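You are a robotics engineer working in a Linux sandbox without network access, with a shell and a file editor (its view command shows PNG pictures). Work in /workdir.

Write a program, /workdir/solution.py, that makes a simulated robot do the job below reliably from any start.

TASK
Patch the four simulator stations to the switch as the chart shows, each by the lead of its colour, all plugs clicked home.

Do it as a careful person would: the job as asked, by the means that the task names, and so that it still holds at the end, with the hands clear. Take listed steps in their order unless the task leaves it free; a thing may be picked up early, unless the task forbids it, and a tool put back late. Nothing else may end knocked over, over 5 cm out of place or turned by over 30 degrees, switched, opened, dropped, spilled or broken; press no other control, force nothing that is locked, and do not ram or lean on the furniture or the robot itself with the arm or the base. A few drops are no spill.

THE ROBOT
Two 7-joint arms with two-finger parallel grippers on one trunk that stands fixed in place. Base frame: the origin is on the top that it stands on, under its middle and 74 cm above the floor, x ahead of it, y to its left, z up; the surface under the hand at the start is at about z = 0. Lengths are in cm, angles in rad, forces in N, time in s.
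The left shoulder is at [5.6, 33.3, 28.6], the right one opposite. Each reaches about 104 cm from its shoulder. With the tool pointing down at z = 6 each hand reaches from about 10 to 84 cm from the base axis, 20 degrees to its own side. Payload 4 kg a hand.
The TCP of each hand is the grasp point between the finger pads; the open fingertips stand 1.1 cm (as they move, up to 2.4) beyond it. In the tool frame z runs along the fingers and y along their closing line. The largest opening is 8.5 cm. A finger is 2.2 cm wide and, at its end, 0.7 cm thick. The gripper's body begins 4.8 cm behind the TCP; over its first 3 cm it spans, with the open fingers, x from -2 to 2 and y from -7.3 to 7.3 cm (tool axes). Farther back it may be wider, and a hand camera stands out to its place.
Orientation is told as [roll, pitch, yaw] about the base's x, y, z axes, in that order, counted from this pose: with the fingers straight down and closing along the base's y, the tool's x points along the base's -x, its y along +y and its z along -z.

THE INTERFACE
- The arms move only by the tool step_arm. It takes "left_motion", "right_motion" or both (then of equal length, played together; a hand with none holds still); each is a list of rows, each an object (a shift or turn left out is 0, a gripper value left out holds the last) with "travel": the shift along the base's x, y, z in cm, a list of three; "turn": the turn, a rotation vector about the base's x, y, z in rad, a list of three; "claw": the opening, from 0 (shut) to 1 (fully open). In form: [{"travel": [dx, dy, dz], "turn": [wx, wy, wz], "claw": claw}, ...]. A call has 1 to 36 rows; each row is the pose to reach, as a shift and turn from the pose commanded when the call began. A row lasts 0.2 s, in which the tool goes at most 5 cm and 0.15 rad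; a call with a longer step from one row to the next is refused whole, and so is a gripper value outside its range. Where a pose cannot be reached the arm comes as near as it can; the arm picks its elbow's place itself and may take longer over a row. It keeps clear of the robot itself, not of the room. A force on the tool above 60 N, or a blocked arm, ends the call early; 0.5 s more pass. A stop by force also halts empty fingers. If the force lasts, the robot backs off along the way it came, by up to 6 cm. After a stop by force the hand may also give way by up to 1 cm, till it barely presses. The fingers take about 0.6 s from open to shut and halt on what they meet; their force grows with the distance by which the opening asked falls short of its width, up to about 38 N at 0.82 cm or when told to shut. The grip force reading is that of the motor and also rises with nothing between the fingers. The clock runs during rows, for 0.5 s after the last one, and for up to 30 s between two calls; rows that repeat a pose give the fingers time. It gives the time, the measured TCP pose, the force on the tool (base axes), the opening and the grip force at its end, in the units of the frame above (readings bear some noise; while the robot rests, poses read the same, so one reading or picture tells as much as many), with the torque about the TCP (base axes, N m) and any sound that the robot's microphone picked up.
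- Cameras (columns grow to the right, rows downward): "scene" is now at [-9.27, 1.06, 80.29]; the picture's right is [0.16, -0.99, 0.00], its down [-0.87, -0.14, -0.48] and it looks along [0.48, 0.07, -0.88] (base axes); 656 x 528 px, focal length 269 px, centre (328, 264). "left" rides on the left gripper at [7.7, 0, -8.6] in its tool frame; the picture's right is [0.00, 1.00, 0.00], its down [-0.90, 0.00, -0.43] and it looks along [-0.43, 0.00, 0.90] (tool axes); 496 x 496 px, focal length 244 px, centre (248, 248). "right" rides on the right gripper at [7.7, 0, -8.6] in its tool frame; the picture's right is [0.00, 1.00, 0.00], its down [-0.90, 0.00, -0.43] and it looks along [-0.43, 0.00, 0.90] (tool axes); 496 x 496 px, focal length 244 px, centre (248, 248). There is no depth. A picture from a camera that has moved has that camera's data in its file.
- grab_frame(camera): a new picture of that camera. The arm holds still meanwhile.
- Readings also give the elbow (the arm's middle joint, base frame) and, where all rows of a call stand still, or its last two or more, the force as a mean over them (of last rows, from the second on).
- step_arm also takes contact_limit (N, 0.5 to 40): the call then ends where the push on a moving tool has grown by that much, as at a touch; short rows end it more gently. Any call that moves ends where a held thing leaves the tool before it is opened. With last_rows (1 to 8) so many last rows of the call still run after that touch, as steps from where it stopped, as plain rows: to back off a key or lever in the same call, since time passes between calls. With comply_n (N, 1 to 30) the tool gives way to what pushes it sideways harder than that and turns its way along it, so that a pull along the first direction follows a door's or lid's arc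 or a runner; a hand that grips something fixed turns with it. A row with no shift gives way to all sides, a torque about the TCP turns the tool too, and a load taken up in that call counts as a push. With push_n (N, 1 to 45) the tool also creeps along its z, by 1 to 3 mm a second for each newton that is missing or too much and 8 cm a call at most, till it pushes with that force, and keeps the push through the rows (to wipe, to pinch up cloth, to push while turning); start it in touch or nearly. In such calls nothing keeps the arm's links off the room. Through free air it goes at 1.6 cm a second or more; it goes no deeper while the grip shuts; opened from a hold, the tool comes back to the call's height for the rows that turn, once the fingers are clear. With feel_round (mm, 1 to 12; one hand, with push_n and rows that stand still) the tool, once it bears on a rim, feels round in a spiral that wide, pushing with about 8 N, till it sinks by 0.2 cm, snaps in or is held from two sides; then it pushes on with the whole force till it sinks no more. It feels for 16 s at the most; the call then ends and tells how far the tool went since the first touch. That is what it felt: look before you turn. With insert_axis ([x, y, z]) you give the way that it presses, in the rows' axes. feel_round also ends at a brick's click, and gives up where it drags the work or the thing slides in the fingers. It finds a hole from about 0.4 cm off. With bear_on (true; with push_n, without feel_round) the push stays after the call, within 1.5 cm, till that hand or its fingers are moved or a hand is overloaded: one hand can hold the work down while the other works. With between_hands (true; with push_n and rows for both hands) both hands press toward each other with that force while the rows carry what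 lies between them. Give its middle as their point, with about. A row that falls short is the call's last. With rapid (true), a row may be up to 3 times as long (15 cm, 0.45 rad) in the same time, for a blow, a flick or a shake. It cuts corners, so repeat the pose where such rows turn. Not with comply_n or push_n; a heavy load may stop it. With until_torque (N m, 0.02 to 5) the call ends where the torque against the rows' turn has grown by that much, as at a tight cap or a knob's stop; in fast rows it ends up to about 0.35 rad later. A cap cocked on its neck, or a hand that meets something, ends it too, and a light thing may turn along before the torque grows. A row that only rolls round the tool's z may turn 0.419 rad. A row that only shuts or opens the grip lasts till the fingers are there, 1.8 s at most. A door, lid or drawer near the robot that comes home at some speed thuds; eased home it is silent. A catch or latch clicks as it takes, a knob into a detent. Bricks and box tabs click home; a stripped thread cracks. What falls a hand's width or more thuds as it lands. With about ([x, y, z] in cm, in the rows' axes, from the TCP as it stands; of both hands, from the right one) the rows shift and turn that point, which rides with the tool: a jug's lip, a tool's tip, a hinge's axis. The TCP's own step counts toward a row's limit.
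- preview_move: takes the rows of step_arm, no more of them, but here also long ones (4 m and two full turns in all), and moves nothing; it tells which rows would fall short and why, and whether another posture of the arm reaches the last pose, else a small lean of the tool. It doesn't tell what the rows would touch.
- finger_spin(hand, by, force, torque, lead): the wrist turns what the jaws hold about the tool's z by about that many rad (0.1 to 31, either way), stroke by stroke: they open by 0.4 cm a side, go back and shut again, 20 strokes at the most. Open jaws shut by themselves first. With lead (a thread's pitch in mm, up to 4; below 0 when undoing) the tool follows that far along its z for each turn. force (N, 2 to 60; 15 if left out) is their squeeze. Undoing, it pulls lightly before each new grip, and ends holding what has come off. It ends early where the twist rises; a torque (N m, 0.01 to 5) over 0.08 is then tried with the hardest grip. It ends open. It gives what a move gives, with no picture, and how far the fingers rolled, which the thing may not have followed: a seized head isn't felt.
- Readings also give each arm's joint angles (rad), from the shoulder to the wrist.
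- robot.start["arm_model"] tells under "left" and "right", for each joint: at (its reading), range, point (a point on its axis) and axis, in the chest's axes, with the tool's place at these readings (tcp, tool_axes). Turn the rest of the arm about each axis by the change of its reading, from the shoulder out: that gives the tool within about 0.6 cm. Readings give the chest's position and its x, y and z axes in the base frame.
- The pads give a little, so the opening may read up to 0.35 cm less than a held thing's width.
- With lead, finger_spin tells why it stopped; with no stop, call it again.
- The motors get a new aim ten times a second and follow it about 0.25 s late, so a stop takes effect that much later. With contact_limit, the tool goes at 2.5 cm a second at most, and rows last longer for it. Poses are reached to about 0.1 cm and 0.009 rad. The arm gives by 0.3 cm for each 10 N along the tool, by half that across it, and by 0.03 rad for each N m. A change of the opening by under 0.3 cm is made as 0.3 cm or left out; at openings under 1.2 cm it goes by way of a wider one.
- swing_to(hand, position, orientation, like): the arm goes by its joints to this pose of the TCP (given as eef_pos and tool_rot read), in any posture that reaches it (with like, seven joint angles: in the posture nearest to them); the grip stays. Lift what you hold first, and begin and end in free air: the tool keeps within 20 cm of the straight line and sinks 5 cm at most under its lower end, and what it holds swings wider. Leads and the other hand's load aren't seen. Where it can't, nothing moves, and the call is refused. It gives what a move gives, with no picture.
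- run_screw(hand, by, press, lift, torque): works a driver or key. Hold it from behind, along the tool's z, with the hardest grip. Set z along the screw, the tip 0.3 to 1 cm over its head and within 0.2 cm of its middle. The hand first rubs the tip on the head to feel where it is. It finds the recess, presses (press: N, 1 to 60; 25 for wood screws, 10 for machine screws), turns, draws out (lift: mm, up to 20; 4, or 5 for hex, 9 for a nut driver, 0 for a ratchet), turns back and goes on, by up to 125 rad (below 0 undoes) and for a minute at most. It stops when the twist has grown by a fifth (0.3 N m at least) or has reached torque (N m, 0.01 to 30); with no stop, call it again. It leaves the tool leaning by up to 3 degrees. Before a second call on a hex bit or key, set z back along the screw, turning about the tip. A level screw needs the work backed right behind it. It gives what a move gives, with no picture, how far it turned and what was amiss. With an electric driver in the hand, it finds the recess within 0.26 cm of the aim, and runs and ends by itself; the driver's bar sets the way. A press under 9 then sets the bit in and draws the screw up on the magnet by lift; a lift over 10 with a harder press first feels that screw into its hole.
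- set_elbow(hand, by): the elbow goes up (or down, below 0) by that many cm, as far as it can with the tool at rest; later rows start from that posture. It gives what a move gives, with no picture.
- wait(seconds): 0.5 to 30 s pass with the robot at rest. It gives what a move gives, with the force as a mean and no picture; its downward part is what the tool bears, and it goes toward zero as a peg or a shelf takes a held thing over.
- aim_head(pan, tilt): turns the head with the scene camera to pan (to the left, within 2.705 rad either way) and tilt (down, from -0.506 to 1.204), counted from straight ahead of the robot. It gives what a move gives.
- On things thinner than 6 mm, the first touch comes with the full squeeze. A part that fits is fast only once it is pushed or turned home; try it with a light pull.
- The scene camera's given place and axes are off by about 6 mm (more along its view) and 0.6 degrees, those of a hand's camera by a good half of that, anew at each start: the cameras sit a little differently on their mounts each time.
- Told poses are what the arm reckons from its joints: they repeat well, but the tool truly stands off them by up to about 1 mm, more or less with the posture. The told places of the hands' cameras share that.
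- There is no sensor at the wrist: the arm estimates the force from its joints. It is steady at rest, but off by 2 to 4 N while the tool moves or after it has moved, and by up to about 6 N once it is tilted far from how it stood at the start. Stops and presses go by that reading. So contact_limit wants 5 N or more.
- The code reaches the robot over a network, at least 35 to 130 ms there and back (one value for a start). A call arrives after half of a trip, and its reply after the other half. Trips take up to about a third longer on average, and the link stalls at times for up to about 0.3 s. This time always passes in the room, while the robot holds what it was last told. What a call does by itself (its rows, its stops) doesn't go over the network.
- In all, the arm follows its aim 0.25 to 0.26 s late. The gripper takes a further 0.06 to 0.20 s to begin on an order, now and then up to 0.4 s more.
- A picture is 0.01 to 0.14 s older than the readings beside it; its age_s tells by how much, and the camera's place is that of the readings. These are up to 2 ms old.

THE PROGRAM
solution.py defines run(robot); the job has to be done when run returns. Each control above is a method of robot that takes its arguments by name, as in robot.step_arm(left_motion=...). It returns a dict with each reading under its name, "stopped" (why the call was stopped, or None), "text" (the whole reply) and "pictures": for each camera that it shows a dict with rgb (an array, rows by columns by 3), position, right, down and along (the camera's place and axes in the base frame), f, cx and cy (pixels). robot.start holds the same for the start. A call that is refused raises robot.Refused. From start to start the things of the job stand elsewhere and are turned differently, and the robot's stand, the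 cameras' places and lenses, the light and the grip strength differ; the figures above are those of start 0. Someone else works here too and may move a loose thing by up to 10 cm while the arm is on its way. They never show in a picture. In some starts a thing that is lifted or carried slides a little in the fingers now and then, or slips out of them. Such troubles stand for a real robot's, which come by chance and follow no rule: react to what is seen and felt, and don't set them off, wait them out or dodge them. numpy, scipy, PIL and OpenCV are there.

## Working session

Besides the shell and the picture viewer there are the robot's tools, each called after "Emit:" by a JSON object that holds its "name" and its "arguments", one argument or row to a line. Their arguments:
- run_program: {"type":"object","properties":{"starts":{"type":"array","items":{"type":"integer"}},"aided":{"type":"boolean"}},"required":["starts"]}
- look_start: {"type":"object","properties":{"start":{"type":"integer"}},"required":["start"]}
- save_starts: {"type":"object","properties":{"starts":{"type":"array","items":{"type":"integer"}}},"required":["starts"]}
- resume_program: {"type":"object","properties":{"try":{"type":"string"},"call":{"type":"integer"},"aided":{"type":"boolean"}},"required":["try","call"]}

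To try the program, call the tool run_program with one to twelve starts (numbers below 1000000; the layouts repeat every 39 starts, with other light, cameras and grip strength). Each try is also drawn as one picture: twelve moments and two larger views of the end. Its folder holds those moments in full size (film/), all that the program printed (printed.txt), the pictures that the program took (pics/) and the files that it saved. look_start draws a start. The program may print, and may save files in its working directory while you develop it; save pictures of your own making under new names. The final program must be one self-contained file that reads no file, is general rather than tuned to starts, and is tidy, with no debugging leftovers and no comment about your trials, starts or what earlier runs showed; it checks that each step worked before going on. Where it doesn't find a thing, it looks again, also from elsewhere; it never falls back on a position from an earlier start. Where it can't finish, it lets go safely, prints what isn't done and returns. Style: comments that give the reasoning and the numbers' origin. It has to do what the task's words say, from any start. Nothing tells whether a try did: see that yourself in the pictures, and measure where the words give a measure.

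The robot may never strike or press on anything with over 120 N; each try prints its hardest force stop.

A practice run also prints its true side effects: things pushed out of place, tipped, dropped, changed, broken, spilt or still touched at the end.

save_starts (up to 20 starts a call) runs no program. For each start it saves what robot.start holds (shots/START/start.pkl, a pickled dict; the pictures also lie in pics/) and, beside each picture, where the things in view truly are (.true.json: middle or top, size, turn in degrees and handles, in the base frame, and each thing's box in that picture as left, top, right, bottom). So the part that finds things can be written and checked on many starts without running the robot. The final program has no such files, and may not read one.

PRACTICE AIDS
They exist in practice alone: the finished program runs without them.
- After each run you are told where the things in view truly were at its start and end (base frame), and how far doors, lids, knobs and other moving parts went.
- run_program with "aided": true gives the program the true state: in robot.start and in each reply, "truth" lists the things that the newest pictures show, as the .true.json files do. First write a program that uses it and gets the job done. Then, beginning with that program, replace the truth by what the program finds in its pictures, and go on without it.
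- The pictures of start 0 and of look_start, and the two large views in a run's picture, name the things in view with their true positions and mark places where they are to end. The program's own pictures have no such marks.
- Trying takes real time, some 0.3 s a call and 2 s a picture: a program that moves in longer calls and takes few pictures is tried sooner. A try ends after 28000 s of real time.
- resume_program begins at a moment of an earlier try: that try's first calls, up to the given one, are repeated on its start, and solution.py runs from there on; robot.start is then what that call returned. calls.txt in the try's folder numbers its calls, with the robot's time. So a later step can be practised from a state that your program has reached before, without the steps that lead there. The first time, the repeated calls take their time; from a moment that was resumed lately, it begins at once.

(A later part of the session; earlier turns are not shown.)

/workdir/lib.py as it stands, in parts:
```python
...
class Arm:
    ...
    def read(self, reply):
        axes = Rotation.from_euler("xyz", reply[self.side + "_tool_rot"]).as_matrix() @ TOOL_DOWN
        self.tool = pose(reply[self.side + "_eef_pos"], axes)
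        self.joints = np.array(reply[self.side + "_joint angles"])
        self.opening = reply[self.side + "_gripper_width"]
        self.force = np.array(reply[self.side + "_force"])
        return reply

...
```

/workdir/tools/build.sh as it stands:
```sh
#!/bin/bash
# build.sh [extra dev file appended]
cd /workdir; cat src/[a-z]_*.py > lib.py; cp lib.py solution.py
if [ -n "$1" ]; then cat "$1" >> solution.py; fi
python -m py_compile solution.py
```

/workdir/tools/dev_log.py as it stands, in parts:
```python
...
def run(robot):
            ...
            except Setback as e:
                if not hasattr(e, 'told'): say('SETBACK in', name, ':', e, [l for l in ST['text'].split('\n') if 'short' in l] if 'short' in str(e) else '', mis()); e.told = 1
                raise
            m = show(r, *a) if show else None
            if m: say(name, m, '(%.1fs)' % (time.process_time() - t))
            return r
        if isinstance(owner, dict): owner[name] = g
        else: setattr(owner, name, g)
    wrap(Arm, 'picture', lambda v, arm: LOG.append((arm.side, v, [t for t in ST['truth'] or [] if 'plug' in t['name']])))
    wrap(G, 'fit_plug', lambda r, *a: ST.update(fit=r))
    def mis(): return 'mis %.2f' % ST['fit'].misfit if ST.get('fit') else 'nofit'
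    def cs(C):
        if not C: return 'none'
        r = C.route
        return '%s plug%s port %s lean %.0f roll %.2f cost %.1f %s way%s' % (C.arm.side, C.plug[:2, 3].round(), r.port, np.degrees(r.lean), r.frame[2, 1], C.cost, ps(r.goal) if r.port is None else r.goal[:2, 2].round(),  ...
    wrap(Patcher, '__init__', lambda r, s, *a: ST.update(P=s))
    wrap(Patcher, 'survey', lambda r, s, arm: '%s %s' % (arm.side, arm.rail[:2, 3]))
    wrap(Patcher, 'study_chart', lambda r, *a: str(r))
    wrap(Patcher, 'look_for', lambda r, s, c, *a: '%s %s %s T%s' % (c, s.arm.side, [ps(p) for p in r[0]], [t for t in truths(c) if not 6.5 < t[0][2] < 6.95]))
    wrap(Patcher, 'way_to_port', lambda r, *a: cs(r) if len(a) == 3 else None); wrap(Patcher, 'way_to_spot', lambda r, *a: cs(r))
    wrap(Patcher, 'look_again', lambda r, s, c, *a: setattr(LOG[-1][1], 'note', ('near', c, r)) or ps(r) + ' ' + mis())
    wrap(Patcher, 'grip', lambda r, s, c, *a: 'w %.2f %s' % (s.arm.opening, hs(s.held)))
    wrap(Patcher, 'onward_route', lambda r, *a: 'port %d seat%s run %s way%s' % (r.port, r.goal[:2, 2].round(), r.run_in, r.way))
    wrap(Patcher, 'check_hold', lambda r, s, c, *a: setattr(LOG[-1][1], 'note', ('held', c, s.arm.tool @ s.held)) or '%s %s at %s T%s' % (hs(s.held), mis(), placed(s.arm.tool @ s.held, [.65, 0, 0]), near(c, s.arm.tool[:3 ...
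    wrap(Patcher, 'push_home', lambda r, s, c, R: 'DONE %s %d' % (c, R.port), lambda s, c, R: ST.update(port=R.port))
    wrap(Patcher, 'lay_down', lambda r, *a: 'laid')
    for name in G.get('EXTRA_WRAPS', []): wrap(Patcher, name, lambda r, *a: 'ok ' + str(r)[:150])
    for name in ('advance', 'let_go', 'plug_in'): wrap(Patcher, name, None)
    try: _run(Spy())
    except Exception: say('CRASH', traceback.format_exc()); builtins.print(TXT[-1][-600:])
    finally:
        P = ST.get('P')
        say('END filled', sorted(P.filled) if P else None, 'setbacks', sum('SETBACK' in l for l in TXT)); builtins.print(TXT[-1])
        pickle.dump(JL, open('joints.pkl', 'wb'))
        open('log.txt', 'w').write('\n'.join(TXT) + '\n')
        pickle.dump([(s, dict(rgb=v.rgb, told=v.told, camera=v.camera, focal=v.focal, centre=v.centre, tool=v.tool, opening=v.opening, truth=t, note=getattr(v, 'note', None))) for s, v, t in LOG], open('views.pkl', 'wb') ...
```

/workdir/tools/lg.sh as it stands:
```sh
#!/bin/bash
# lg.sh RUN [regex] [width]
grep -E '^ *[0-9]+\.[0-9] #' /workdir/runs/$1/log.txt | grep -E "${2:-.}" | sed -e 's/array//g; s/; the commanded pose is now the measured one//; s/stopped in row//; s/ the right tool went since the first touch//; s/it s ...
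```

```bash
cd /workdir; python - <<'EOF'
p='/workdir/tools/dev_log.py'
s=open(p).read()
s=s.replace("LOG.append((arm.side, v, [t for t in ST['truth'] or [] if 'plug' in t['name']]))","LOG.append((arm.side, dict(rgb=v.rgb, told=v.told, camera=v.camera, focal=v.focal, centre=v.centre, tool=v.tool, opening=v.opening, truth=[t for t in ST['truth'] or [] if 'plug' in t['name']], note=None)))")
s=s.replace("setattr(LOG[-1][1], 'note', ('near', c, r))","LOG[-1][1].update(note=('near', c, r))")
s=s.replace("setattr(LOG[-1][1], 'note', ('held', c, s.arm.tool @ s.held))","LOG[-1][1].update(note=('held', c, s.arm.tool @ s.held))")
i=s.index("        pickle.dump([(s, dict(")
s=s[:i]+"        pickle.dump(LOG, open('views.pkl', 'wb'))\n"
open(p,'w').write(s)
EOF
tools/build.sh tools/dev_log.py; (for i in $(seq 1 6); do sleep 60; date; top -bn1 | head -10 | tail -4; done > /tmp/toplog 2>&1 &)
```

```text
(no output)
```

Emit:
{"name": "run_program", "arguments": {
  "starts": [0,1,2,3,13,18],
  "aided": true
}}

```text
start 0: the program ran to its end; ended at 735 s after 324 calls; force stops 0; side effects: none; picture: runs/016_start0/film.png
truly, at the start (base frame, cm): red patch lead middle [33.3, 26.4, 0.3]; red network plug middle [29.9, 13.2, 0.7], turned 175.0 degrees; red network plug middle [34.1, 12.8, 0.7], turned 175.0 degrees; yellow patch lead middle [32.8, -15.8, 0.4]; yellow network plug middle [30.2, -2.3, 0.7], turned 4.0 degrees; yellow network plug middle [34.4, -2.3, 0.7], turned 1.0 degrees; green patch lead middle [21.4, 25.9, 0.3]; green network plug middle [21.4, 12.2, 0.7], turned -171.0 degrees; green network plug middle [25.6, 12.9, 0.7], turned -171.0 degrees; purple patch lead middle [31.2, -10.3, 0.4]; purple network plug middle [26.6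, 2.7, 0.7], turned 9.0 degrees; purple network plug middle [30.6, 3.3, 0.7], turned 9.0 degrees; patch chart middle [60.4, 8.4, 13.3], turned -92.0 degrees
truly, at the end (base frame, cm): red patch lead middle [40.4, 17.8, 7.5]; red network plug middle [41.9, 4.6, 7.6], turned 95.0 degrees; yellow patch lead middle [40.3, 9.5, 7.3]; yellow network plug middle [41.7, 24.6, 6.8], turned -89.0 degrees; yellow network plug middle [41.7, -1.8, 6.8], turned 90.0 degrees; green patch lead middle [38.6, 6.1, 6.6]; green network plug middle [41.7, -7.4, 6.8], turned 90.0 degrees; purple patch lead middle [43.0, 3.4, 12.5]; purple network plug middle [41.7, 21.2, 6.8], turned 89.0 degrees; purple network plug middle [41.7, -13.0, 6.8], turned -90.0 degrees; lens brush middle [29.9, -57.0, 4.8], turned -90.0 degrees; air duster can middle [23.3, -57.0, 5.0], turned -90.0 degrees; small spray bottle middle [36.6, -57.0, 5.0], turned -90.0 degrees; teal caddy middle [33.3, -72.5, 1.4], turned -90.0 degrees; swab tube middle [43.3, -57.0, 4.0], turned -90.0 degrees; orange cloth middle [34.7, -40.3, 1.9], its own corners [[27.6, -34.1, 2.8], [32.4, -40.0, 0.1], [30.6, -46.3, 0.1], [41.6, -33.2, 0.1]], 27% lying open
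 734.7 #324 v86 END filled [0, 1, 2, 4, 5, 6, 7, 8] setbacks 4

start 1: the program ran to its end; ended at 624 s after 295 calls; force stops 0; side effects: none; picture: runs/016_start1/film.png
truly, at the start (base frame, cm): red patch lead middle [30.7, 37.8, 0.4]; red network plug middle [30.1, 24.8, 0.7], turned -173.0 degrees; red network plug middle [34.0, 23.9, 0.7], turned -171.0 degrees; yellow patch lead middle [31.5, 3.0, 0.3]; yellow network plug middle [29.5, 16.6, 0.7], turned -1.0 degrees; yellow network plug middle [33.7, 16.6, 0.7], turned -1.0 degrees; green patch lead middle [26.1, 44.9, 0.3]; green network plug middle [23.7, 31.4, 0.7], turned -180.0 degrees; green network plug middle [27.8, 31.5, 0.7], turned 174.0 degrees; purple patch lead middle [31.0, -12.6, 0.3]; purple network plug middle [23.8, -1.0, 0.7], turned 23.0 degrees; purple network plug middle [27.7, 0.7, 0.7], turned 24.0 degrees; patch chart middle [59.6, 17.9, 13.3], turned -90.0 degrees; orange cloth middle [34.7, -30.3, 1.9], its own corners [[27.6, -24.1, 2.8], [32.4, -30.0, 0.1], [30.6, -36.3, 0.1], [41.6, -23.2, 0.1]], 27% lying open
truly, at the end (base frame, cm): red patch lead middle [39.0, 23.3, 6.5]; red network plug middle [41.7, 13.8, 6.8], turned 90.0 degrees; red network plug middle [41.7, 27.8, 6.8], turned -90.0 degrees; yellow patch lead middle [37.8, 19.7, 6.6]; yellow network plug middle [41.7, 34.6, 6.8], turned -90.0 degrees; yellow network plug middle [41.7, 8.2, 6.8], turned 89.0 degrees; green patch lead middle [40.9, 17.7, 8.7]; green network plug middle [41.7, 2.6, 6.8], turned 91.0 degrees; green network plug middle [41.6, 21.0, 6.8], turned -90.0 degrees; purple patch lead middle [31.1, -12.6, 0.3]; purple network plug middle [23.8, -1.0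, 0.7], turned 23.0 degrees; purple network plug middle [27.7, 0.6, 0.7], turned 26.0 degrees; patch chart middle [59.6, 17.9, 13.3], turned -90.0 degrees
 623.8 #295 v76 END filled [0, 2, 4, 5, 6, 7] setbacks 25

start 2: the program ran to its end; ended at 588 s after 268 calls; force stops 0; side effects: none; picture: runs/016_start2/film.png
truly, at the start (base frame, cm): red patch lead middle [25.7, 26.7, 0.3]; red network plug middle [26.2, 11.9, 0.7], turned -175.0 degrees; red network plug middle [28.5, 15.3, 0.7], turned 171.0 degrees; yellow patch lead middle [22.6, -10.7, 0.3]; yellow network plug middle [24.8, 3.0, 0.7], turned -32.0 degrees; yellow network plug middle [28.4, 0.8, 0.7], turned -32.0 degrees; green patch lead middle [23.5, 22.9, 1.6]; green network plug middle [13.9, 13.2, 0.7], turned -158.0 degrees; green network plug middle [18.7, 10.4, 0.7], turned 156.0 degrees; purple patch lead middle [16.5, -16.7, 0.3]; purple network plug middle [14.8, -3.2, 0.7], turned -1.0 degrees; purple network plug middle [19.0, -3.3, 0.7], turned -1.0 degrees; patch chart middle [56.2, 5.2, 13.3], turned -89.0 degrees
truly, at the end (base frame, cm): red patch lead middle [37.0, 16.6, 8.9]; red network plug middle [36.7, 3.8, 6.8], turned 90.0 degrees; red network plug middle [36.7, 17.8, 6.8], turned 90.0 degrees; yellow patch lead middle [35.6, 8.8, 7.9]; yellow network plug middle [36.7, 24.6, 6.9], turned -89.0 degrees; yellow network plug middle [36.7, -1.8, 6.8], turned 90.0 degrees; green patch lead middle [32.9, 4.5, 7.3]; green network plug middle [36.7, -7.4, 6.8], turned 91.0 degrees; green network plug middle [36.7, 11.0, 6.8], turned -88.0 degrees; purple patch lead middle [35.6, 2.5, 9.9]; purple network plug middle [36.7, 21.2, 6.8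], turned 90.0 degrees; purple network plug middle [36.7, -13.0, 6.8], turned 90.0 degrees; small spray bottle middle [31.6, -57.0, 5.0], turned -90.0 degrees; lens brush middle [24.9, -57.0, 4.8], turned -90.0 degrees; swab tube middle [38.3, -57.0, 4.0], turned -90.0 degrees; teal caddy middle [28.3, -72.5, 1.4], turned -90.0 degrees
 587.5 #268 v70 END filled [0, 1, 2, 4, 5, 6, 7, 8] setbacks 3

start 3: the program ran to its end; ended at 1439 s after 650 calls; force stops 0; side effects: none; picture: runs/016_start3/film.png
truly, at the start (base frame, cm): red patch lead middle [29.5, 26.1, 0.3]; red network plug middle [25.5, 13.2, 0.7], turned 167.0 degrees; red network plug middle [29.6, 12.3, 0.7], turned 167.0 degrees; yellow patch lead middle [31.2, -16.7, 0.3]; yellow network plug middle [28.2, -4.6, 0.7], turned 1.0 degrees; yellow network plug middle [30.2, -2.3, 0.7], turned 6.0 degrees; green patch lead middle [17.6, 32.3, 0.3]; green network plug middle [16.8, 18.6, 0.7], turned -174.0 degrees; green network plug middle [21.0, 19.1, 0.7], turned -174.0 degrees; purple patch lead middle [22.0, -12.9, 0.3]; purple network plug middle [14.7, -0.6, 0.7], turned 28.0 degrees; purple network plug middle [19.1, -0.4, 0.7], turned 30.0 degrees; patch chart middle [56.2, 7.8, 13.3], turned -92.0 degrees
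truly, at the end (base frame, cm): red patch lead middle [44.1, 12.1, 15.1]; red network plug middle [36.7, 17.8, 6.8], turned 89.0 degrees; red network plug middle [36.7, 3.8, 6.8], turned 91.0 degrees; yellow patch lead middle [35.0, 6.8, 8.8]; yellow network plug middle [36.7, 24.6, 6.8], turned -89.0 degrees; yellow network plug middle [36.7, -1.8, 6.8], turned 90.0 degrees; green patch lead middle [34.1, 4.0, 7.7]; green network plug middle [36.7, 11.0, 6.8], turned 89.0 degrees; green network plug middle [36.6, -7.4, 6.8], turned 91.0 degrees; purple patch lead middle [35.7, 3.5, 9.6]; purple network plug middle [36.7, 21.2, 6.8], turned 90.0 degrees; purple network plug middle [36.7, -12.9, 6.9], turned 90.0 degrees; small spray bottle middle [31.6, -57.0, 5.0], turned -90.0 degrees; lens brush middle [24.9, -57.0, 4.8], turned -90.0 degrees; swab tube middle [38.3, -57.0, 4.0], turned -90.0 degrees; teal caddy middle [28.4, -72.5, 1.4], turned -90.0 degrees
1438.7 #650 v178 END filled [0, 1, 2, 4, 5, 6, 7, 8] setbacks 20

start 13: the program ran to its end; ended at 1238 s after 486 calls; force stops 0; side effects: net lead red a on the floor; net lead red b on the floor; picture: runs/016_start13/film.png
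truly, at the start (base frame, cm): red patch lead middle [23.9, 26.5, 0.4]; red network plug middle [21.5, 12.7, 0.7], turned 175.0 degrees; red network plug middle [25.7, 13.4, 0.7], turned 178.0 degrees; yellow patch lead middle [21.1, -12.3, 0.3]; yellow network plug middle [18.5, 1.2, 0.7], turned 2.0 degrees; yellow network plug middle [22.7, 1.4, 0.7], turned 2.0 degrees; green patch lead middle [18.7, 27.0, 0.3]; green network plug middle [10.5, 16.2, 0.7], turned 152.0 degrees; green network plug middle [14.1, 14.0, 0.7], turned 158.0 degrees; purple patch lead middle [16.1, -7.0, 0.4]; purple network plug middle [8.4, 4.3, 0.7], turned 25.0 degrees; purple network plug middle [12.2, 6.1, 0.7], turned 25.0 degrees; patch chart middle [51.4, 5.9, 13.3], turned -88.0 degrees
truly, at the end (base frame, cm): yellow patch lead middle [30.8, 14.7, 6.9]; yellow network plug middle [31.7, 29.6, 6.8], turned -90.0 degrees; yellow network plug middle [31.7, 3.2, 6.8], turned 90.0 degrees; green patch lead middle [29.9, 10.3, 7.6]; green network plug middle [31.7, -2.4, 6.8], turned -90.0 degrees; green network plug middle [31.7, 16.1, 6.8], turned 91.0 degrees; purple patch lead middle [25.3, 13.6, 5.7]; purple network plug middle [11.6, 5.3, 0.7], turned -3.0 degrees; purple network plug middle [31.7, 26.2, 6.8], turned 88.0 degrees; teal caddy middle [23.4, -67.5, 1.4], turned -90.0 degrees; swab tube middle [33.3, -52.0, 4.0], turned -90.0 degrees; small spray bottle middle [26.6, -52.0, 5.0], turned -90.0 degrees; lens brush middle [19.9, -52.0, 4.8], turned -90.0 degrees; air duster can middle [13.3, -52.0, 5.0], turned -90.0 degrees; yellow stop collar middle [34.1, -94.3, 0.5], turned -90.0 degrees; orange cloth middle [24.7, -35.3, 1.9], its own corners [[17.6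, -29.1, 2.8], [22.4, -35.0, 0.1], [20.6, -41.3, 0.1], [31.6, -28.2, 0.1]], 27% lying open
1237.5 #486 v135 END filled [0, 1, 2, 4, 5, 6, 7] setbacks 19

start 18: the program ran to its end; ended at 1244 s after 499 calls; force stops 0; side effects: none; picture: runs/016_start18/film.png
truly, at the start (base frame, cm): red patch lead middle [23.7, 29.5, 0.4]; red network plug middle [24.6, 15.8, 0.7], turned -170.0 degrees; red network plug middle [28.7, 16.7, 0.7], turned -163.0 degrees; yellow patch lead middle [28.4, -10.9, 0.3]; yellow network plug middle [25.6, 2.5, 0.7], turned 3.0 degrees; yellow network plug middle [29.8, 2.7, 0.7], turned 3.0 degrees; green patch lead middle [17.7, 28.2, 0.3]; green network plug middle [14.4, 15.0, 0.7], turned 174.0 degrees; green network plug middle [18.6, 14.6, 0.7], turned -180.0 degrees; purple patch lead middle [10.3, -7.6, 0.3]; purple network plug middle [14.8, 5.3, 0.7], turned -28.0 degrees; purple network plug middle [18.5, 3.3, 0.7], turned -28.0 degrees; patch chart middle [56.3, 2.0, 13.3], turned -88.0 degrees
truly, at the end (base frame, cm): red patch lead middle [36.3, 17.5, 8.8]; red network plug middle [36.7, 3.8, 6.8], turned 91.0 degrees; yellow patch lead middle [35.0, 8.7, 7.3]; yellow network plug middle [36.7, 24.6, 6.9], turned 90.0 degrees; yellow network plug middle [36.7, -1.8, 6.8], turned 90.0 degrees; green patch lead middle [33.4, 5.3, 6.5]; green network plug middle [36.6, -7.4, 6.8], turned 91.0 degrees; green network plug middle [36.7, 11.0, 6.8], turned 90.0 degrees; purple patch lead middle [35.9, 2.6, 9.5]; purple network plug middle [36.7, 21.2, 6.8], turned 89.0 degrees; purple network plug middle [36.7, -13.0, 6.8], turned 90.0 degrees; small spray bottle middle [31.6, -57.0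, 5.0], turned -90.0 degrees; lens brush middle [24.9, -57.0, 4.8], turned -90.0 degrees; swab tube middle [38.3, -57.0, 4.0], turned -90.0 degrees; teal caddy middle [28.4, -72.5, 1.4], turned -90.0 degrees; air duster can middle [18.3, -57.0, 5.0], turned -90.0 degrees
1243.5 #499 v128 END filled [0, 1, 2, 4, 5, 6, 7, 8] setbacks 8
```

```bash
cd /workdir; tail -12 /tmp/toplog; for s in 0; do echo == $s; tools/lg.sh 016_start$s 'SETB|SEAT|FEEL|feel_|DONE|PRINT|way_to|grip|laid|step_arm' 230; done
```

```text
 4050 agent     20   0   19052  15372   8724 S   5.0   0.4   0:00.51 python3.13
    1 root      10 -10   72688  19040   9956 S   0.0   0.5   0:31.43 process_a+
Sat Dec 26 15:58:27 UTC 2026
  PID USER      PR  NI    VIRT    RES    SHR S  %CPU  %MEM     TIME+ COMMAND
 4057 agent     20   0  579732 160468  62748 R  94.0   3.9   0:23.89 python3.13
  438 root      20   0   21052  15352   5556 S   4.9   0.4   0:47.10 python3.13
    1 root      10 -10   73184  19552   9956 S   0.0   0.5   0:31.93 process_a+
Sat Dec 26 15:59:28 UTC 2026
  PID USER      PR  NI    VIRT    RES    SHR S  %CPU  %MEM     TIME+ COMMAND
    1 root      10 -10   73296  19660   9956 S   0.0   0.5   0:32.48 process_a+
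    2 root      20   0       0      0      0 S   0.0   0.0   0:00.00 kthreadd
    3 root      20   0       0      0      0 S   0.0   0.0   0:00.00 pool_work+
== 0
 52.8 #29 v10 way_to_port right plug[34. 13.] port 2 lean 70 roll 0.00 cost 6.7 [-1. 0.] way[-1.49 0. ] (2.5s)
 76.7 #38 v12 grip w 1.40 tip[ 0.04 -0. 0.12] lean69.6 (1.4s)
 94.0 #45 v14 step_arm FEEL 5 (right hand): sank ['the right tool went since the first touch: [-0.41, 0.07, -1.61]', 'heard: snap'] ['F[0.1 0.3 0.9] at[39.01 17.85 7.76] w1.40']
 94.0 #45 v14 SEAT est [-0.29 -0.02 0.05]
 94.0 #45 v14 push_home DONE red 2
 111.4 #54 v16 way_to_port left plug[29. 14.] port 5 lean 38 roll 0.00 cost 4.9 [-0. -1.] way[0.67 0. ]
 131.6 #63 v18 way_to_port left plug[29. 14.] port 5 lean 38 roll 0.00 cost 2.9 [-0. -1.] way[0.66 0. ]
 145.6 #71 v20 grip w 1.31 tip[ 0.12 -0. 0.55] lean37.9 (1.0s)
 167.6 #78 v22 step_arm FEEL 5 (left hand): sank ['the left tool went since the first touch: [0.14, -0.02, -1.61]', 'heard: snap'] ['F[-1.9 1.4 2.2] at[41.8 1.68 8.7 ] w1.29']
 167.6 #78 v22 SEAT est [ 0.04 0.15 -0.17]
 167.6 #78 v22 push_home DONE red 5
 181.1 #85 v24 way_to_port left plug[34. -3.] port 6 lean -54 roll -0.13 cost 7.0 [-1. 0.] way[1.52 0. ] (3.4s)
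 198.1 #92 v26 grip w 1.40 tip[0.02 0. 0.34] lean54.1 (1.0s)
 215.2 #99 v28 step_arm FEEL 5 (left hand): sank ['the left tool went since the first touch: [-0.22, -0.07, -1.39]', 'heard: snap'] ['F[-0.6 0.9 1.8] at[39.23 -1.68 8.53] w1.40']
 215.2 #99 v28 SEAT est [0.12 0.03 0.04]
 215.2 #99 v28 push_home DONE yellow 6
 235.7 #106 v30 way_to_port left plug[30. -2.] port 0 lean 54 roll -0.00 cost 5.0 [0. 1.] way[0.01 0. ]
 267.8 #118 v32 grip w 1.45 tip[-0.01 -0. 0.33] lean53.9 (1.8s)
 267.8 #118 v32 SETBACK in onward_route : as it is held, the yellow plug can't reach a port mis 0.14
 279.6 #125 v34 way_to_port none
 279.6 #125 v34 way_to_spot left plug[30. -1.] port None lean 80 roll -0.24 cost 1.1 [23.18 -3.73 0.65] nose[-0.71 0.71 0. ] roll0 way[0.67 0. ]
 291.9 #132 v36 grip w 1.40 tip[-0.08 -0. 0.06] lean79.8
 307.5 #136 v36 lay_down laid
 311.5 #140 v38 way_to_port right plug[22. -4.] port 0 lean 38 roll -0.00 cost 5.2 [-1. 0.] way[0.48 0. ] (1.6s)
 347.7 #151 v40 way_to_port right plug[22. -4.] port 0 lean 38 roll 0.00 cost 4.8 [-0. -1.] way[2.04 0. ]
 372.6 #162 v42 grip w 1.31 tip[ 0.22 -0. 0.57] lean38.1 (1.7s)
 397.6 #169 v44 step_arm FEEL 5 (right hand): sank ['the right tool went since the first touch: [0.04, -0.26, -1.27]', 'heard: snap'] ['F[-1.4 -0.4 0.4] at[41.79 22.29 8.78] w1.29']
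 397.6 #169 v44 SEAT est [-0.05 0.04 -0.13]
 397.6 #169 v44 push_home DONE yellow 0
 413.4 #177 v46 way_to_port right plug[25. 14.] port 4 lean 62 roll 0.00 cost 6.3 [-1. 0.] way[-1.85 0. ] (3.6s)
 433.3 #185 v48 grip w 1.40 tip[ 0.01 -0. 0.14] lean62.0 (1.3s)
 451.4 #193 v50 step_arm FEEL 5 (right hand): sank ['the right tool went since the first touch: [-0.21, 0.0, -1.27]', 'heard: snap'] ['F[0.7 0. 0.4] at[39.23 11.01 8.11] w1.40']
 451.4 #193 v50 SEAT est [-0.1 0.01 -0.05]
 451.4 #193 v50 push_home DONE green 4
 466.3 #200 v52 way_to_port right plug[21. 13.] port 7 lean 46 roll 0.00 cost 4.0 [-0. -1.] way[1.06 0. ]
 478.3 #207 v54 grip w 1.29 tip[ 0.1 -0. 0.45] lean46.1 (1.2s)
 502.0 #214 v56 step_arm FEEL 5 (right hand): sank ['the right tool went since the first touch: [0.01, -0.24, -1.32]', 'heard: snap'] ['F[-1.6 -0.4 -0.8] at[41.7 -9.83 8.5 ] w1.29']
 502.0 #214 v56 SEAT est [-0.03 0.08 -0.11]
 502.0 #214 v56 push_home DONE green 7
 519.8 #223 v58 way_to_port right plug[29. 1.] port 1 lean 38 roll -0.00 cost 4.0 [-1. 0.] way[1.23 0. ] (2.7s)
 535.2 #230 v60 grip w 1.40 tip[ 0.14 -0. 0.51] lean38.0 (1.0s)
 557.0 #237 v62 step_arm FEEL 5 (right hand): sank ['the right tool went since the first touch: [-0.24, 0.03, -1.41]', 'heard: snap'] ['F[ 0.8 -1.1 0.4] at[39.5 21.29 8.73] w1.40']
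 557.0 #237 v62 SEAT est [ 0.02 0.03 -0.13]
 557.0 #237 v62 push_home DONE purple 1
 569.6 #244 v64 way_to_port right plug[30. 9.] port 8 lean 54 roll -0.00 cost 6.1 [-0. -1.] way[ 2.16 -0.7 ] (1.0s)
 578.9 #249 v66 SETBACK in look_again : the purple plug is not where it was mis 0.55
 589.2 #255 v68 way_to_port left plug[28. 10.] port 8 lean 54 roll -0.06 cost 6.5 [-1. 0.] way[0.62 0. ] (2.0s)
 610.5 #264 v70 way_to_port left plug[28. 10.] port 8 lean 54 roll 0.00 cost 7.2 [-1. 0.] way[0.62 0. ] (1.8s)
 624.1 #271 v72 grip w 1.31 tip[-0.03 -0. 0.41] lean53.7 (1.5s)
 624.1 #271 v72 SETBACK in onward_route : as it is held, the purple plug can't reach a port mis 0.17
 632.9 #277 v74 way_to_spot left plug[28. 10.] port None lean 80 roll -0.00 cost 0.4 [23.22 10.27 0.65] nose[-0.92 0.38 0. ] roll0 way[0.19 0. ] (1.1s)
 644.6 #284 v76 grip w 1.29 tip[-0.03 -0. -0.15] lean80.4 (1.4s)
 659.2 #288 v76 lay_down laid
 663.5 #292 v78 way_to_port left plug[23. 10.] port 8 lean 54 roll -0.00 cost 3.0 [-1. 0.] way[0.29 0. ]
 676.5 #299 v80 grip w 1.31 tip[-0.06 -0. 0.29] lean54.3 (1.6s)
 676.5 #299 v80 SETBACK in onward_route : as it is held, the purple plug can't reach a port mis 0.11
 684.9 #305 v82 way_to_port left plug[23. 10.] port 8 lean 38 roll -0.00 cost 2.7 [0. 1.] way[-1.3 0. ]
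 697.9 #312 v84 grip w 1.31 tip[ 0.16 -0. 0.52] lean38.1 (1.5s)
 720.7 #319 v86 step_arm FEEL 5 (left hand): sank ['the left tool went since the first touch: [0.01, 0.27, -1.28]', 'heard: snap'] ['F[ 1.4 -0.9 2.9] at[ 41.7 -10.77 8.77] w1.29']
 720.7 #319 v86 SEAT est [ 0.04 0.02 -0. ]
 720.7 #319 v86 push_home DONE purple 8
 728.7 #322 v86 step_arm {'contact_limit': 15} None ['heard: pop'] ['F[ 1.1 -0.1 -0.7] at[36.67 -7.5 19.77] w2.39']
```

View /workdir/runs/016_start0/film.png

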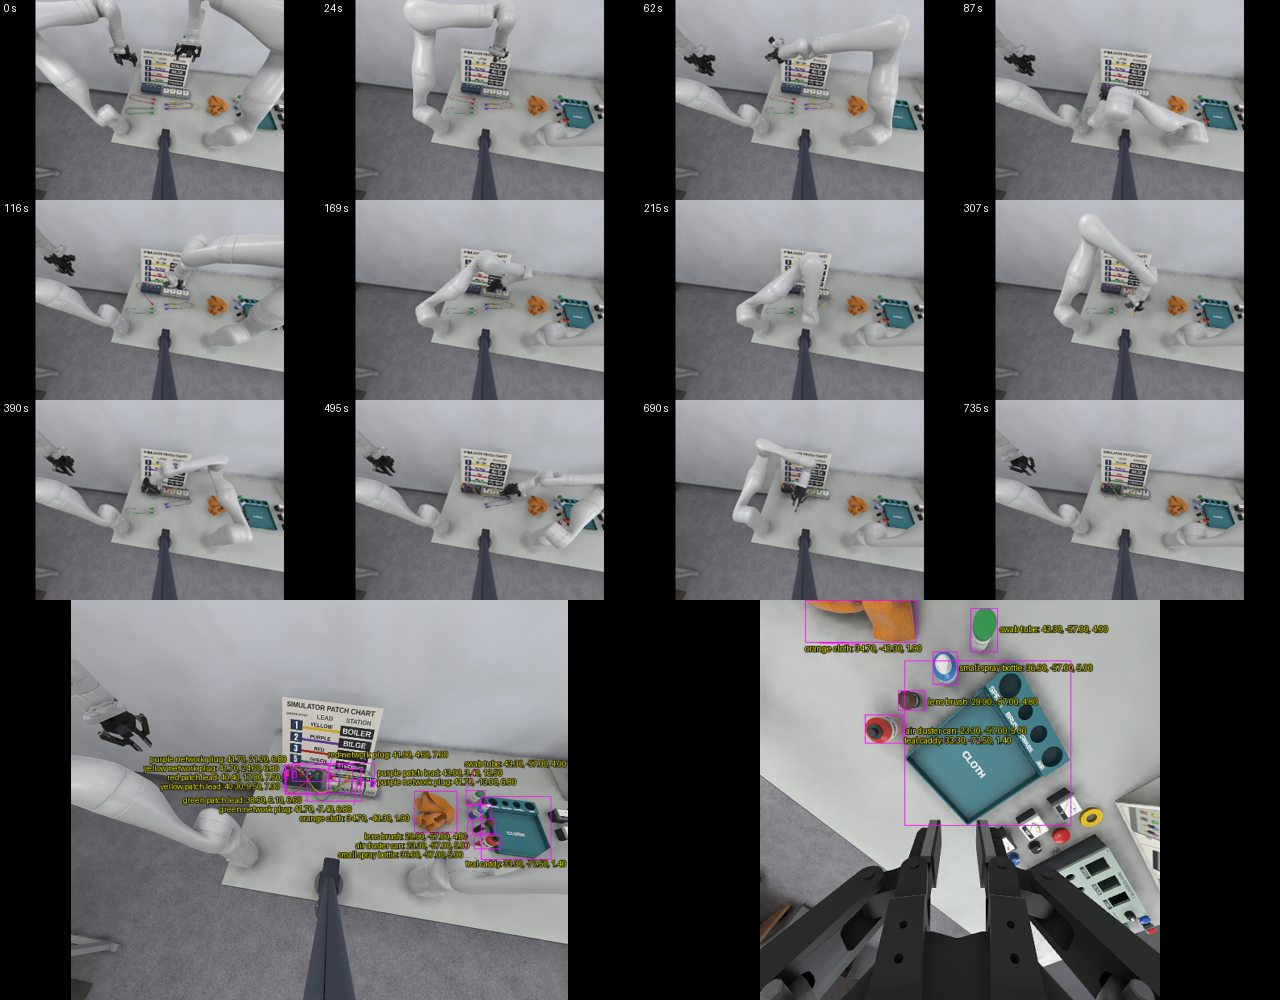

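```bash
cd /workdir; for s in 1 2; do echo == $s; tools/lg.sh 016_start$s 'SETB|PRINT|way_to|laid|step_arm|look_for' 210 | grep -v "heard: snap" | uniq -f3 | head -60; done
```

```text
== 1
 60.9 #30 v10 look_for red right ['[33.76 24.54 0.99] nose[ 0.21 -0.97 -0.1 ] roll5', '[29.86 25.38 1.01] nose[ 0.17 -0.98 -0.11] roll7'] T[(([30.1, 24.8, 0.7]), -173, 90, 1.3), (([34. , 23.9, 0.7]), -171, 90, 
 60.9 #30 v10 way_to_port right plug[34. 25.] port 5 lean -62 roll 0.26 cost 7.4 [-1. -0.] way[-1.7 0. ] (2.7s)
 77.5 #37 v12 SETBACK in grip : the right arm fell short of its way ['right hand out of reach, approached as far as the arm can: row 1 (row 1: joint 4 at its end (1 is at the shoulder); short by 0.3 cm and 0.01
 84.5 #43 v14 look_for red right ['[29.95 25.42 0.66] nose[ 0.15 -0.99 -0. ] roll0', '[33.9 24.58 0.66] nose[ 0.18 -0.98 -0. ] roll0'] T[(([30.1, 24.8, 0.7]), -173, 90, 1.3), (([34. , 23.9, 0.7]), -171, 90, 1.3
 84.5 #43 v14 way_to_port left plug[34. 25.] port 5 lean 24 roll 0.00 cost 10.6 [-1. -0.] way[-1.75 0. ] (2.9s)
 102.0 #50 v16 look_for red left ['[33.95 24.62 0.65] nose[ 0.17 -0.99 -0. ] roll0', '[29.98 25.51 0.65] nose[ 0.13 -0.99 -0. ] roll-0'] T[(([30.1, 24.8, 0.7]), -173, 90, 1.3), (([34. , 23.9, 0.7]), -171, 90, 1
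 102.0 #50 v16 way_to_port left plug[34. 25.] port 2 lean 24 roll 0.00 cost 8.3 [1. 0.] way[1.4 0.7] (2.3s)
 153.8 #75 v22 look_for red left ['[30.01 25.52 0.67] nose[ 0.14 -0.99 -0. ] roll0'] T[(([30.1, 24.8, 0.7]), -173, 90, 1.3)]
 153.8 #75 v22 way_to_port left plug[30. 26.] port 5 lean 24 roll 0.00 cost 8.0 [-1. -0.] way[-1.71 0. ] (1.4s)
 200.3 #97 v28 look_for yellow left ['[29.61 15.92 0.65] nose[0.02 1. 0. ] roll-0', '[33.82 15.87 0.66] nose[0.03 1. 0. ] roll0'] T[(([29.5, 16.6, 0.7]), -1, 90, 1.3), (([33.7, 16.6, 0.7]), -1, 90, 1.3)] (1.3s)
 200.3 #97 v28 way_to_port right plug[34. 16.] port 6 lean 54 roll 0.00 cost 5.4 [-1. -0.] way[1.61 0. ] (4.3s)
 221.7 #105 v30 look_for yellow right ['[33.71 15.8 0.66] nose[ 0.02 1. -0. ] roll-0', '[29.51 15.81 0.66] nose[ 0.02 1. -0. ] roll0'] T[(([29.5, 16.6, 0.7]), -1, 90, 1.3), (([33.7, 16.6, 0.7]), -1, 90, 1.3)] (
 221.7 #105 v30 way_to_port right plug[34. 16.] port 6 lean 54 roll -0.00 cost 2.1 [-1. -0.] way[1.6 0. ]
 262.9 #127 v36 look_for yellow right ['[28.71 15.71 0.7 ] nose[-0.44 0.9 -0. ] roll90'] T[(([28.4, 16.4, 0.7]), 36, 90, 1.4)] (1.3s)
 262.9 #127 v36 way_to_port right plug[29. 16.] port 0 lean 38 roll -0.00 cost 4.6 [ 0. -1.] way[-3.59 0. ]
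 321.4 #151 v42 look_for green right ['[33.83 25. 0.87] nose[-0.49 -0.85 -0.2 ] roll9', '[23.35 31.39 0.65] nose[-0.74 -0.67 -0. ] roll-0'] T[(([23.1, 31. , 0.7]), 133, 90, 1.3), (([33.6, 24.5, 0.7]), 148, 80, 
 321.4 #151 v42 way_to_port left plug[34. 25.] port 7 lean 46 roll 0.15 cost 7.3 [-1. -0.] way[-0.97 0. ] (1.6s)
 344.3 #160 v44 look_for green left ['[23.61 31.47 0.66] nose[-0.74 -0.67 -0. ] roll-0', '[34.04 25.05 0.97] nose[-0.51 -0.84 -0.2 ] roll11'] T[(([23.1, 31. , 0.7]), 133, 90, 1.3), (([33.6, 24.5, 0.7]), 148, 80
 344.3 #160 v44 way_to_port left plug[34. 25.] port 7 lean 46 roll 0.19 cost 5.4 [-1. -0.] way[-0.93 0. ] (1.2s)
 358.9 #167 v46 step_arm {'contact_limit': 10} 3 (left hand): the force on the tool changed by as much as was asked; the commanded pose now lies on the row's line, as far along as the tool got [] ['F[-1. 0.9 2.
 358.9 #167 v46 SETBACK in grip : the fingers met something over the green plug mis 0.20
 369.5 #173 v48 look_for green left ['[34.18 25. 0.87] nose[-0.49 -0.86 -0.18] roll4', '[23.6 31.47 0.71] nose[-0.73 -0.68 0. ] roll90'] T[(([23.1, 31. , 0.7]), 133, 90, 1.3), (([33.8, 24.4, 0.7]), 150, 79, 1.7
 369.5 #173 v48 way_to_port left plug[34. 25.] port 7 lean 54 roll 0.07 cost 6.9 [-1. -0.] way[-1.02 0. ] (1.6s)
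 383.6 #179 v50 step_arm {'contact_limit': 10} 3 (left hand): the force on the tool changed by as much as was asked; the commanded pose now lies on the row's line, as far along as the tool got [] ['F[-0.2 1.8 1
 383.6 #179 v50 SETBACK in grip : the fingers met something over the green plug mis 0.14
 393.8 #185 v52 look_for green left ['[34.22 25.02 0.84] nose[-0.48 -0.86 -0.19] roll4', '[23.61 31.49 0.66] nose[-0.73 -0.68 0. ] roll0'] T[(([23.1, 31. , 0.7]), 133, 90, 1.3), (([33.8, 24.4, 0.7]), 150, 79, 1
 393.8 #185 v52 way_to_spot left plug[34. 25.] port None lean 80 roll 0.07 cost 4.2 [30.17 23.61 0.65] nose[-0.71 -0.71 0. ] roll0 way[-0.26 0. ]
 424.8 #196 v54 lay_down laid
 430.2 #200 v56 look_for green left ['[22.51 30.68 0.66] nose[-0.75 -0.66 -0. ] roll-0', '[30.15 23.54 0.99] nose[-0.69 -0.7 -0.17] roll2'] T[(([22. , 30.2, 0.7]), 132, 90, 1.3), (([29.7, 23.1, 0.7]), 135, 79, 
 430.2 #200 v56 way_to_port left plug[30. 24.] port 7 lean 38 roll 0.04 cost 3.9 [-1. -0.] way[-0.77 0. ] (2.4s)
 445.3 #207 v58 step_arm {'contact_limit': 10} 5 (left hand): the force on the tool changed by as much as was asked; the commanded pose now lies on the row's line, as far along as the tool got [] ['F[-1.5 1.2 1
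 445.3 #207 v58 SETBACK in grip : the fingers met something over the green plug mis 0.17
 454.1 #213 v60 look_for green left ['[22.48 30.7 0.65] nose[-0.75 -0.67 -0. ] roll-0', '[30.24 23.52 0.71] nose[-0.73 -0.68 -0. ] roll90'] T[(([22. , 30.2, 0.7]), 132, 90, 1.3), (([29.7, 23.1, 0.7]), 135, 80, 
 454.1 #213 v60 way_to_port left plug[22. 31.] port 7 lean 46 roll -0.00 cost 4.4 [-1. -0.] way[-0.73 0. ] (1.7s)
 507.6 #236 v66 look_for green left ['[26.38 11.33 0.71] nose[-0.56 -0.83 0. ] roll90'] T[(([25.9, 10.8, 0.8]), -36, 94, 1.5)] (3.3s)
 507.6 #236 v66 way_to_port left plug[26. 11.] port 4 lean 38 roll -0.00 cost 4.8 [ 0. -1.] way[0.6 0. ]
 523.3 #244 v68 SETBACK in onward_route : as it is held, the green plug can't reach a port mis 0.11
 532.8 #250 v70 look_for green left ['[26.39 11.34 0.65] nose[-0.54 -0.84 0. ] roll0'] T[(([26. , 10.7, 0.9]), -34, 97, 1.8)] (3.2s)
 532.8 #250 v70 way_to_port right plug[26. 11.] port 4 lean 70 roll 0.00 cost 8.3 [-1. -0.] way[-0.99 0. ] (1.4s)
 555.1 #259 v72 look_for green right ['[26.26 11.25 0.91] nose[-0.54 -0.83 0.13] roll6'] T[(([26. , 10.7, 0.9]), -34, 97, 1.8)] (3.2s)
 555.1 #259 v72 way_to_port right plug[26. 11.] port 4 lean 70 roll 0.10 cost 5.1 [-1. -0.] way[-0.97 0. ]
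 600.3 #275 v76 SETBACK in look_for : no free way for the right arm mis 0.07
 623.8 #295 v76 PRINT no free way for the right arm
 623.8 #295 v76 PRINT Not done: 2 of the purple lead's plugs are not in their ports.
== 2
 50.4 #29 v10 look_for red right ['[26.06 12.56 0.66] nose[ 0.11 -0.99 -0. ] roll0', '[28.48 15.98 0.67] nose[-0.14 -0.99 -0. ] roll0'] T[(([26.2, 11.9, 0.7]), -175, 90, 1.3), (([28.5, 15.3, 0.7]), 171, 90, 1.3
 50.4 #29 v10 way_to_port right plug[28. 16.] port 2 lean 70 roll 0.00 cost 7.2 [-1. -0.] way[-1.43 0. ]
 102.1 #53 v16 look_for red right ['[24.41 12.3 0.7 ] nose[ 0.04 -1. 0. ] roll90'] T[(([24.5, 11.6, 0.7]), -157, 90, 1.4)] (1.3s)
 102.1 #53 v16 way_to_port right plug[24. 12.] port 5 lean -54 roll 0.00 cost 7.6 [ 0. -1.] way[-0.04 0. ] (1.8s)
 155.6 #78 v22 look_for yellow right ['[24.41 2.42 0.66] nose[0.53 0.85 0. ] roll-0', '[27.99 0.22 0.66] nose[0.53 0.85 0. ] roll-0'] T[(([24.8, 3. , 0.7]), -32, 90, 1.3), (([28.4, 0.8, 0.7]), -32, 90, 1.3)] (1
 155.6 #78 v22 way_to_port left plug[28. 0.] port 6 lean 38 roll -0.00 cost 9.5 [-1. 0.] way[2.13 0. ] (2.5s)
 177.8 #87 v24 look_for yellow left ['[24.39 2.53 0.66] nose[0.53 0.85 0. ] roll-0', '[27.97 0.29 0.66] nose[0.54 0.84 0. ] roll0'] T[(([24.8, 3. , 0.7]), -32, 90, 1.3), (([28.4, 0.8, 0.7]), -32, 90, 1.3)] (1.5
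 177.8 #87 v24 way_to_port left plug[28. 0.] port 6 lean 46 roll 0.00 cost 6.0 [-1. 0.] way[-4.14 0. ] (2.3s)
 193.0 #91 v24 SETBACK in grip : the left arm can't follow the route for the yellow plug mis 0.11
 208.7 #98 v26 look_for yellow left ['[24.35 2.54 0.66] nose[0.52 0.85 0. ] roll0', '[27.94 0.31 0.66] nose[0.53 0.85 0. ] roll-0'] T[(([24.8, 3. , 0.7]), -32, 90, 1.3), (([28.4, 0.8, 0.7]), -32, 90, 1.3)] (1.7
 208.7 #98 v26 way_to_port left plug[28. 0.] port 6 lean -48 roll -0.00 cost 6.4 [-1. 0.] way[2.13 0. ] (2.3s)
 256.7 #120 v32 look_for yellow left ['[24.92 2.85 0.66] nose[-0.24 0.97 0. ] roll-0'] T[(([24.8, 3.4, 0.7]), 14, 90, 1.3)] (1.2s)
 256.7 #120 v32 way_to_port left plug[25. 3.] port 0 lean 30 roll -0.00 cost 9.2 [ 1. -0.] way[-1.82 0. ] (2.2s)
 313.9 #144 v38 look_for green left ['[14.64 14.21 0.7 ] nose[-0.74 -0.68 -0. ] roll90', '[18.9 11.15 0.7 ] nose[-0.54 -0.84 -0. ] roll90'] T[(([14.2, 13.5, 0.7]), -165, 90, 1.4), (([18.6, 10.4, 0.7]), 111, 90,
 313.9 #144 v38 way_to_port left plug[19. 11.] port 4 lean 30 roll -0.00 cost 7.3 [-0. -1.] way[0.56 0.7 ] (7.6s)
 365.6 #167 v44 look_for green left ['[12.51 14.2 0.64] nose[-0.82 -0.57 0. ] roll-0'] T[(([12. , 13.6, 0.7]), 126, 90, 1.3)]
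 365.6 #167 v44 way_to_port left plug[13. 14.] port 7 lean 38 roll -0.00 cost 4.5 [-1. 0.] way[-0.61 0. ] (1.0s)
 411.5 #188 v50 look_for purple left ['[18.8 -3.82 0.71] nose[ 0.04 1. -0. ] roll90', '[53.88 1.6 12.17] nose[ 0.28 -0.96 -0.08] roll-17'] T[(([14.8, -3.2, 0.7]), -1, 90, 1.3), (([19. , -3.3, 0.7]), -1, 90, 1.3
 411.5 #188 v50 way_to_port left plug[19. -4.] port 8 lean -54 roll 0.01 cost 10.5 [0. 1.] way[0.03 0. ] (1.5s)
 425.7 #196 v52 SETBACK in onward_route : as it is held, the purple plug can't reach a port mis 0.10
 439.4 #203 v54 look_for purple left ['[18.6 -3.74 0.65] nose[ 0. 1. -0.] roll0', '[14.61 -3.64 0.7 ] nose[ 0.01 1. -0. ] roll90'] T[(([14.8, -3.2, 0.7]), -1, 90, 1.3), (([18.8, -3.2, 0.7]), -1, 90, 1.3)] (2.7s
 439.4 #203 v54 way_to_port left plug[19. -4.] port 8 lean 62 roll 0.00 cost 3.0 [-1. 0.] way[1.57 0. ]
 484.9 #225 v60 look_for purple left ['[15.32 -3.64 0.7 ] nose[-0.63 0.77 -0. ] roll90'] T[(([14.9, -3.2, 0.7]), 40, 90, 1.3)]
 484.9 #225 v60 way_to_port left plug[15. -4.] port 1 lean -54 roll -0.00 cost 6.6 [-0. -1.] way[2.45 0. ] (1.6s)
 499.2 #232 v62 SETBACK in onward_route : as it is held, the purple plug can't reach a port mis 0.22
 509.2 #238 v64 look_for purple left ['[15.44 -3.8 0.65] nose[-0.66 0.75 -0. ] roll-0'] T[(([15. , -3.4, 0.7]), 42, 90, 1.3)]
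 509.2 #238 v64 way_to_port right plug[15. -4.] port 1 lean 38 roll -0.00 cost 7.6 [-1. -0.] way[0.85 0. ] (1.0s)
 528.3 #246 v66 look_for purple right ['[15.43 -3.95 0.65] nose[-0.67 0.75 -0. ] roll-0'] T[(([15. , -3.4, 0.7]), 42, 90, 1.3)] (1.6s)
 528.3 #246 v66 way_to_port right plug[15. -4.] port 1 lean 38 roll -0.00 cost 4.9 [-1. -0.] way[0.84 0. ]
```

```bash
cd /workdir; sed -i 's/s\/  \*\/ \/g;/s\/; the commanded pose now lies[^[]*\/\/; s\/the force on the tool changed by as much as was asked\/TOUCH\/; s\/  *\/ \/g;/' tools/lg.sh; cat tools/lg.sh | tail -1 | cut -c1-50; for s in 3 13 18; do echo == $s; tools/lg.sh 016_start$s 'SETB|PRINT|DONE|laid|heard: (pop|th)' 170 | uniq -f3 | head -60; done
```

```text
grep -E '^ *[0-9]+\.[0-9] #' /workdir/runs/$1/log.
== 3
 67.7 #36 v12 SETBACK in grip : the fingers met something over the red plug mis 0.12
 90.4 #49 v16 SETBACK in onward_route : the fingers closed to 1.48 cm, not squarely on the red boot mis 0.12
 127.8 #66 v20 lay_down laid
 146.1 #77 v24 SETBACK in onward_route : the fingers closed to 1.48 cm, not squarely on the red boot mis 0.10
 207.4 #107 v32 lay_down laid
 267.1 #129 v39 push_home DONE red 5
 311.1 #152 v45 SETBACK in push_home : the right arm was 2 (right hand): TOUCH
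 357.3 #174 v51 push_home DONE red 2
 408.6 #198 v57 SETBACK in grip : the fingers met something over the yellow plug mis 0.14
 455.7 #223 v65 SETBACK in grip : the fingers met something over the yellow plug mis 0.12
 478.9 #235 v69 SETBACK in grip : the fingers met something over the yellow plug mis 0.10
 507.0 #248 v73 SETBACK in grip : the fingers met something over the yellow plug mis 0.25
 542.0 #264 v77 SETBACK in grip : the fingers met something over the yellow plug mis 0.26
 598.9 #287 v81 lay_down laid
 620.9 #299 v85 SETBACK in onward_route : the fingers closed to 1.52 cm, not squarely on the yellow boot mis 0.19
 664.0 #319 v91 push_home DONE yellow 6
 720.1 #346 v97 SETBACK in onward_route : as it is held, the green plug can't reach a port mis 0.12
 732.0 #354 v99 SETBACK in grip : a swing was refused: it found no way there; nothing moved mis 0.10
 770.7 #370 v103 lay_down laid
 789.8 #381 v107 SETBACK in onward_route : the fingers closed to 1.48 cm, not squarely on the green boot mis 0.12
 817.5 #394 v111 SETBACK in onward_route : the fingers closed to 1.48 cm, not squarely on the green boot mis 0.17
 859.5 #411 v115 lay_down laid
 902.0 #430 v121 SETBACK in push_home : the right arm was 2 (right hand): TOUCH
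1014.4 #462 v129 SETBACK in push_home : the green plug did not click home mis 0.11
1070.2 #482 v133 lay_down laid
1134.5 #508 v141 push_home DONE purple 8
1168.1 #522 v145 SETBACK in onward_route : as it is held, the purple plug can't reach a port mis 0.20
1230.5 #551 v153 push_home DONE purple 1
1276.7 #574 v159 push_home DONE yellow 0
1337.6 #600 v166 push_home DONE green 4
1364.1 #614 v170 SETBACK in onward_route : as it is held, the green plug can't reach a port mis 0.15
1419.2 #642 v178 push_home DONE green 7
== 13
 92.7 #44 v14 push_home DONE red 2
 122.0 #59 v18 SETBACK in look_again : the red plug is not where it was mis 0.36
 166.1 #78 v22 lay_down laid
 219.4 #107 v30 push_home DONE red 5
 276.5 #132 v36 push_home DONE yellow 6
 365.3 #161 v43 push_home DONE yellow 0
 376.3 #165 v43 swing_to {'hand': 'left'} None ['heard: pop'] []
 391.8 #171 v45 swing_to {'hand': 'left'} None ['heard: pop, thud'] []
 394.1 #172 v45 swing_to {'hand': 'right'} None ['heard: thud, thud'] []
 418.2 #184 v49 SETBACK in onward_route : the fingers closed to 1.49 cm, not squarely on the green boot mis 0.17
 455.0 #204 v55 push_home DONE green 4
 506.1 #226 v61 push_home DONE green 7
 562.6 #249 v67 push_home DONE purple 1
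 649.4 #289 v77 SETBACK in push_home : the purple plug did not click home mis 0.08
 779.0 #326 v87 SETBACK in push_home : the purple plug did not click home mis 0.25
 864.1 #349 v93 SETBACK in look_again : the purple plug is not where it was mis 0.42
 896.0 #360 v97 SETBACK in look_again : the purple plug is not where it was mis 0.45
 929.0 #376 v101 SETBACK in onward_route : the fingers closed to 1.49 cm, not squarely on the purple boot mis 0.18
 959.0 #391 v105 SETBACK in look_again : the purple plug is not where it was mis 0.37
 999.6 #404 v109 SETBACK in grip : the right arm fell short of its way ['right hand out of reach, approached as far as the arm can: row 4 (row 4: the arm would meet the o
1039.8 #428 v117 SETBACK in onward_route : as it is held, the purple plug can't reach a port mis 0.53
1085.0 #444 v121 SETBACK in grip : the fingers missed the purple boot mis 0.21
1095.0 #451 v123 SETBACK in advance : neither arm can take the purple plug mis 0.11
1211.5 #481 v135 SETBACK in advance : neither arm can take the purple plug mis 0.10
1237.5 #486 v135 PRINT Not done: 1 of the purple lead's plugs are not in their ports.
== 18
 86.0 #45 v14 push_home DONE red 2
 157.0 #77 v22 push_home DONE red 5
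 195.2 #96 v26 SETBACK in onward_route : the fingers closed to 1.48 cm, not squarely on the yellow boot mis 0.28
 218.5 #109 v30 SETBACK in onward_route : the fingers closed to 1.48 cm, not squarely on the yellow boot mis 0.11
 255.1 #126 v34 lay_down laid
 289.2 #144 v40 push_home DONE yellow 6
 338.3 #165 v46 push_home DONE yellow 0
 451.2 #205 v55 SETBACK in push_home : the right arm was 2 (right hand): TOUCH
 515.7 #230 v62 SETBACK in check_hold : the green plug has slipped mis 0.45
 578.3 #253 v66 lay_down laid
 651.7 #281 v74 SETBACK in push_home : the green plug did not click home mis 0.07
 823.0 #335 v86 lay_down laid
 853.4 #353 v92 push_home DONE green 4
 977.3 #392 v102 SETBACK in push_home : the green plug did not click home mis 0.19
1048.8 #416 v108 push_home DONE purple 8
1082.7 #431 v112 SETBACK in onward_route : as it is held, the purple plug can't reach a port mis 0.16
1155.5 #462 v120 push_home DONE purple 1
1224.8 #492 v128 push_home DONE green 7
```

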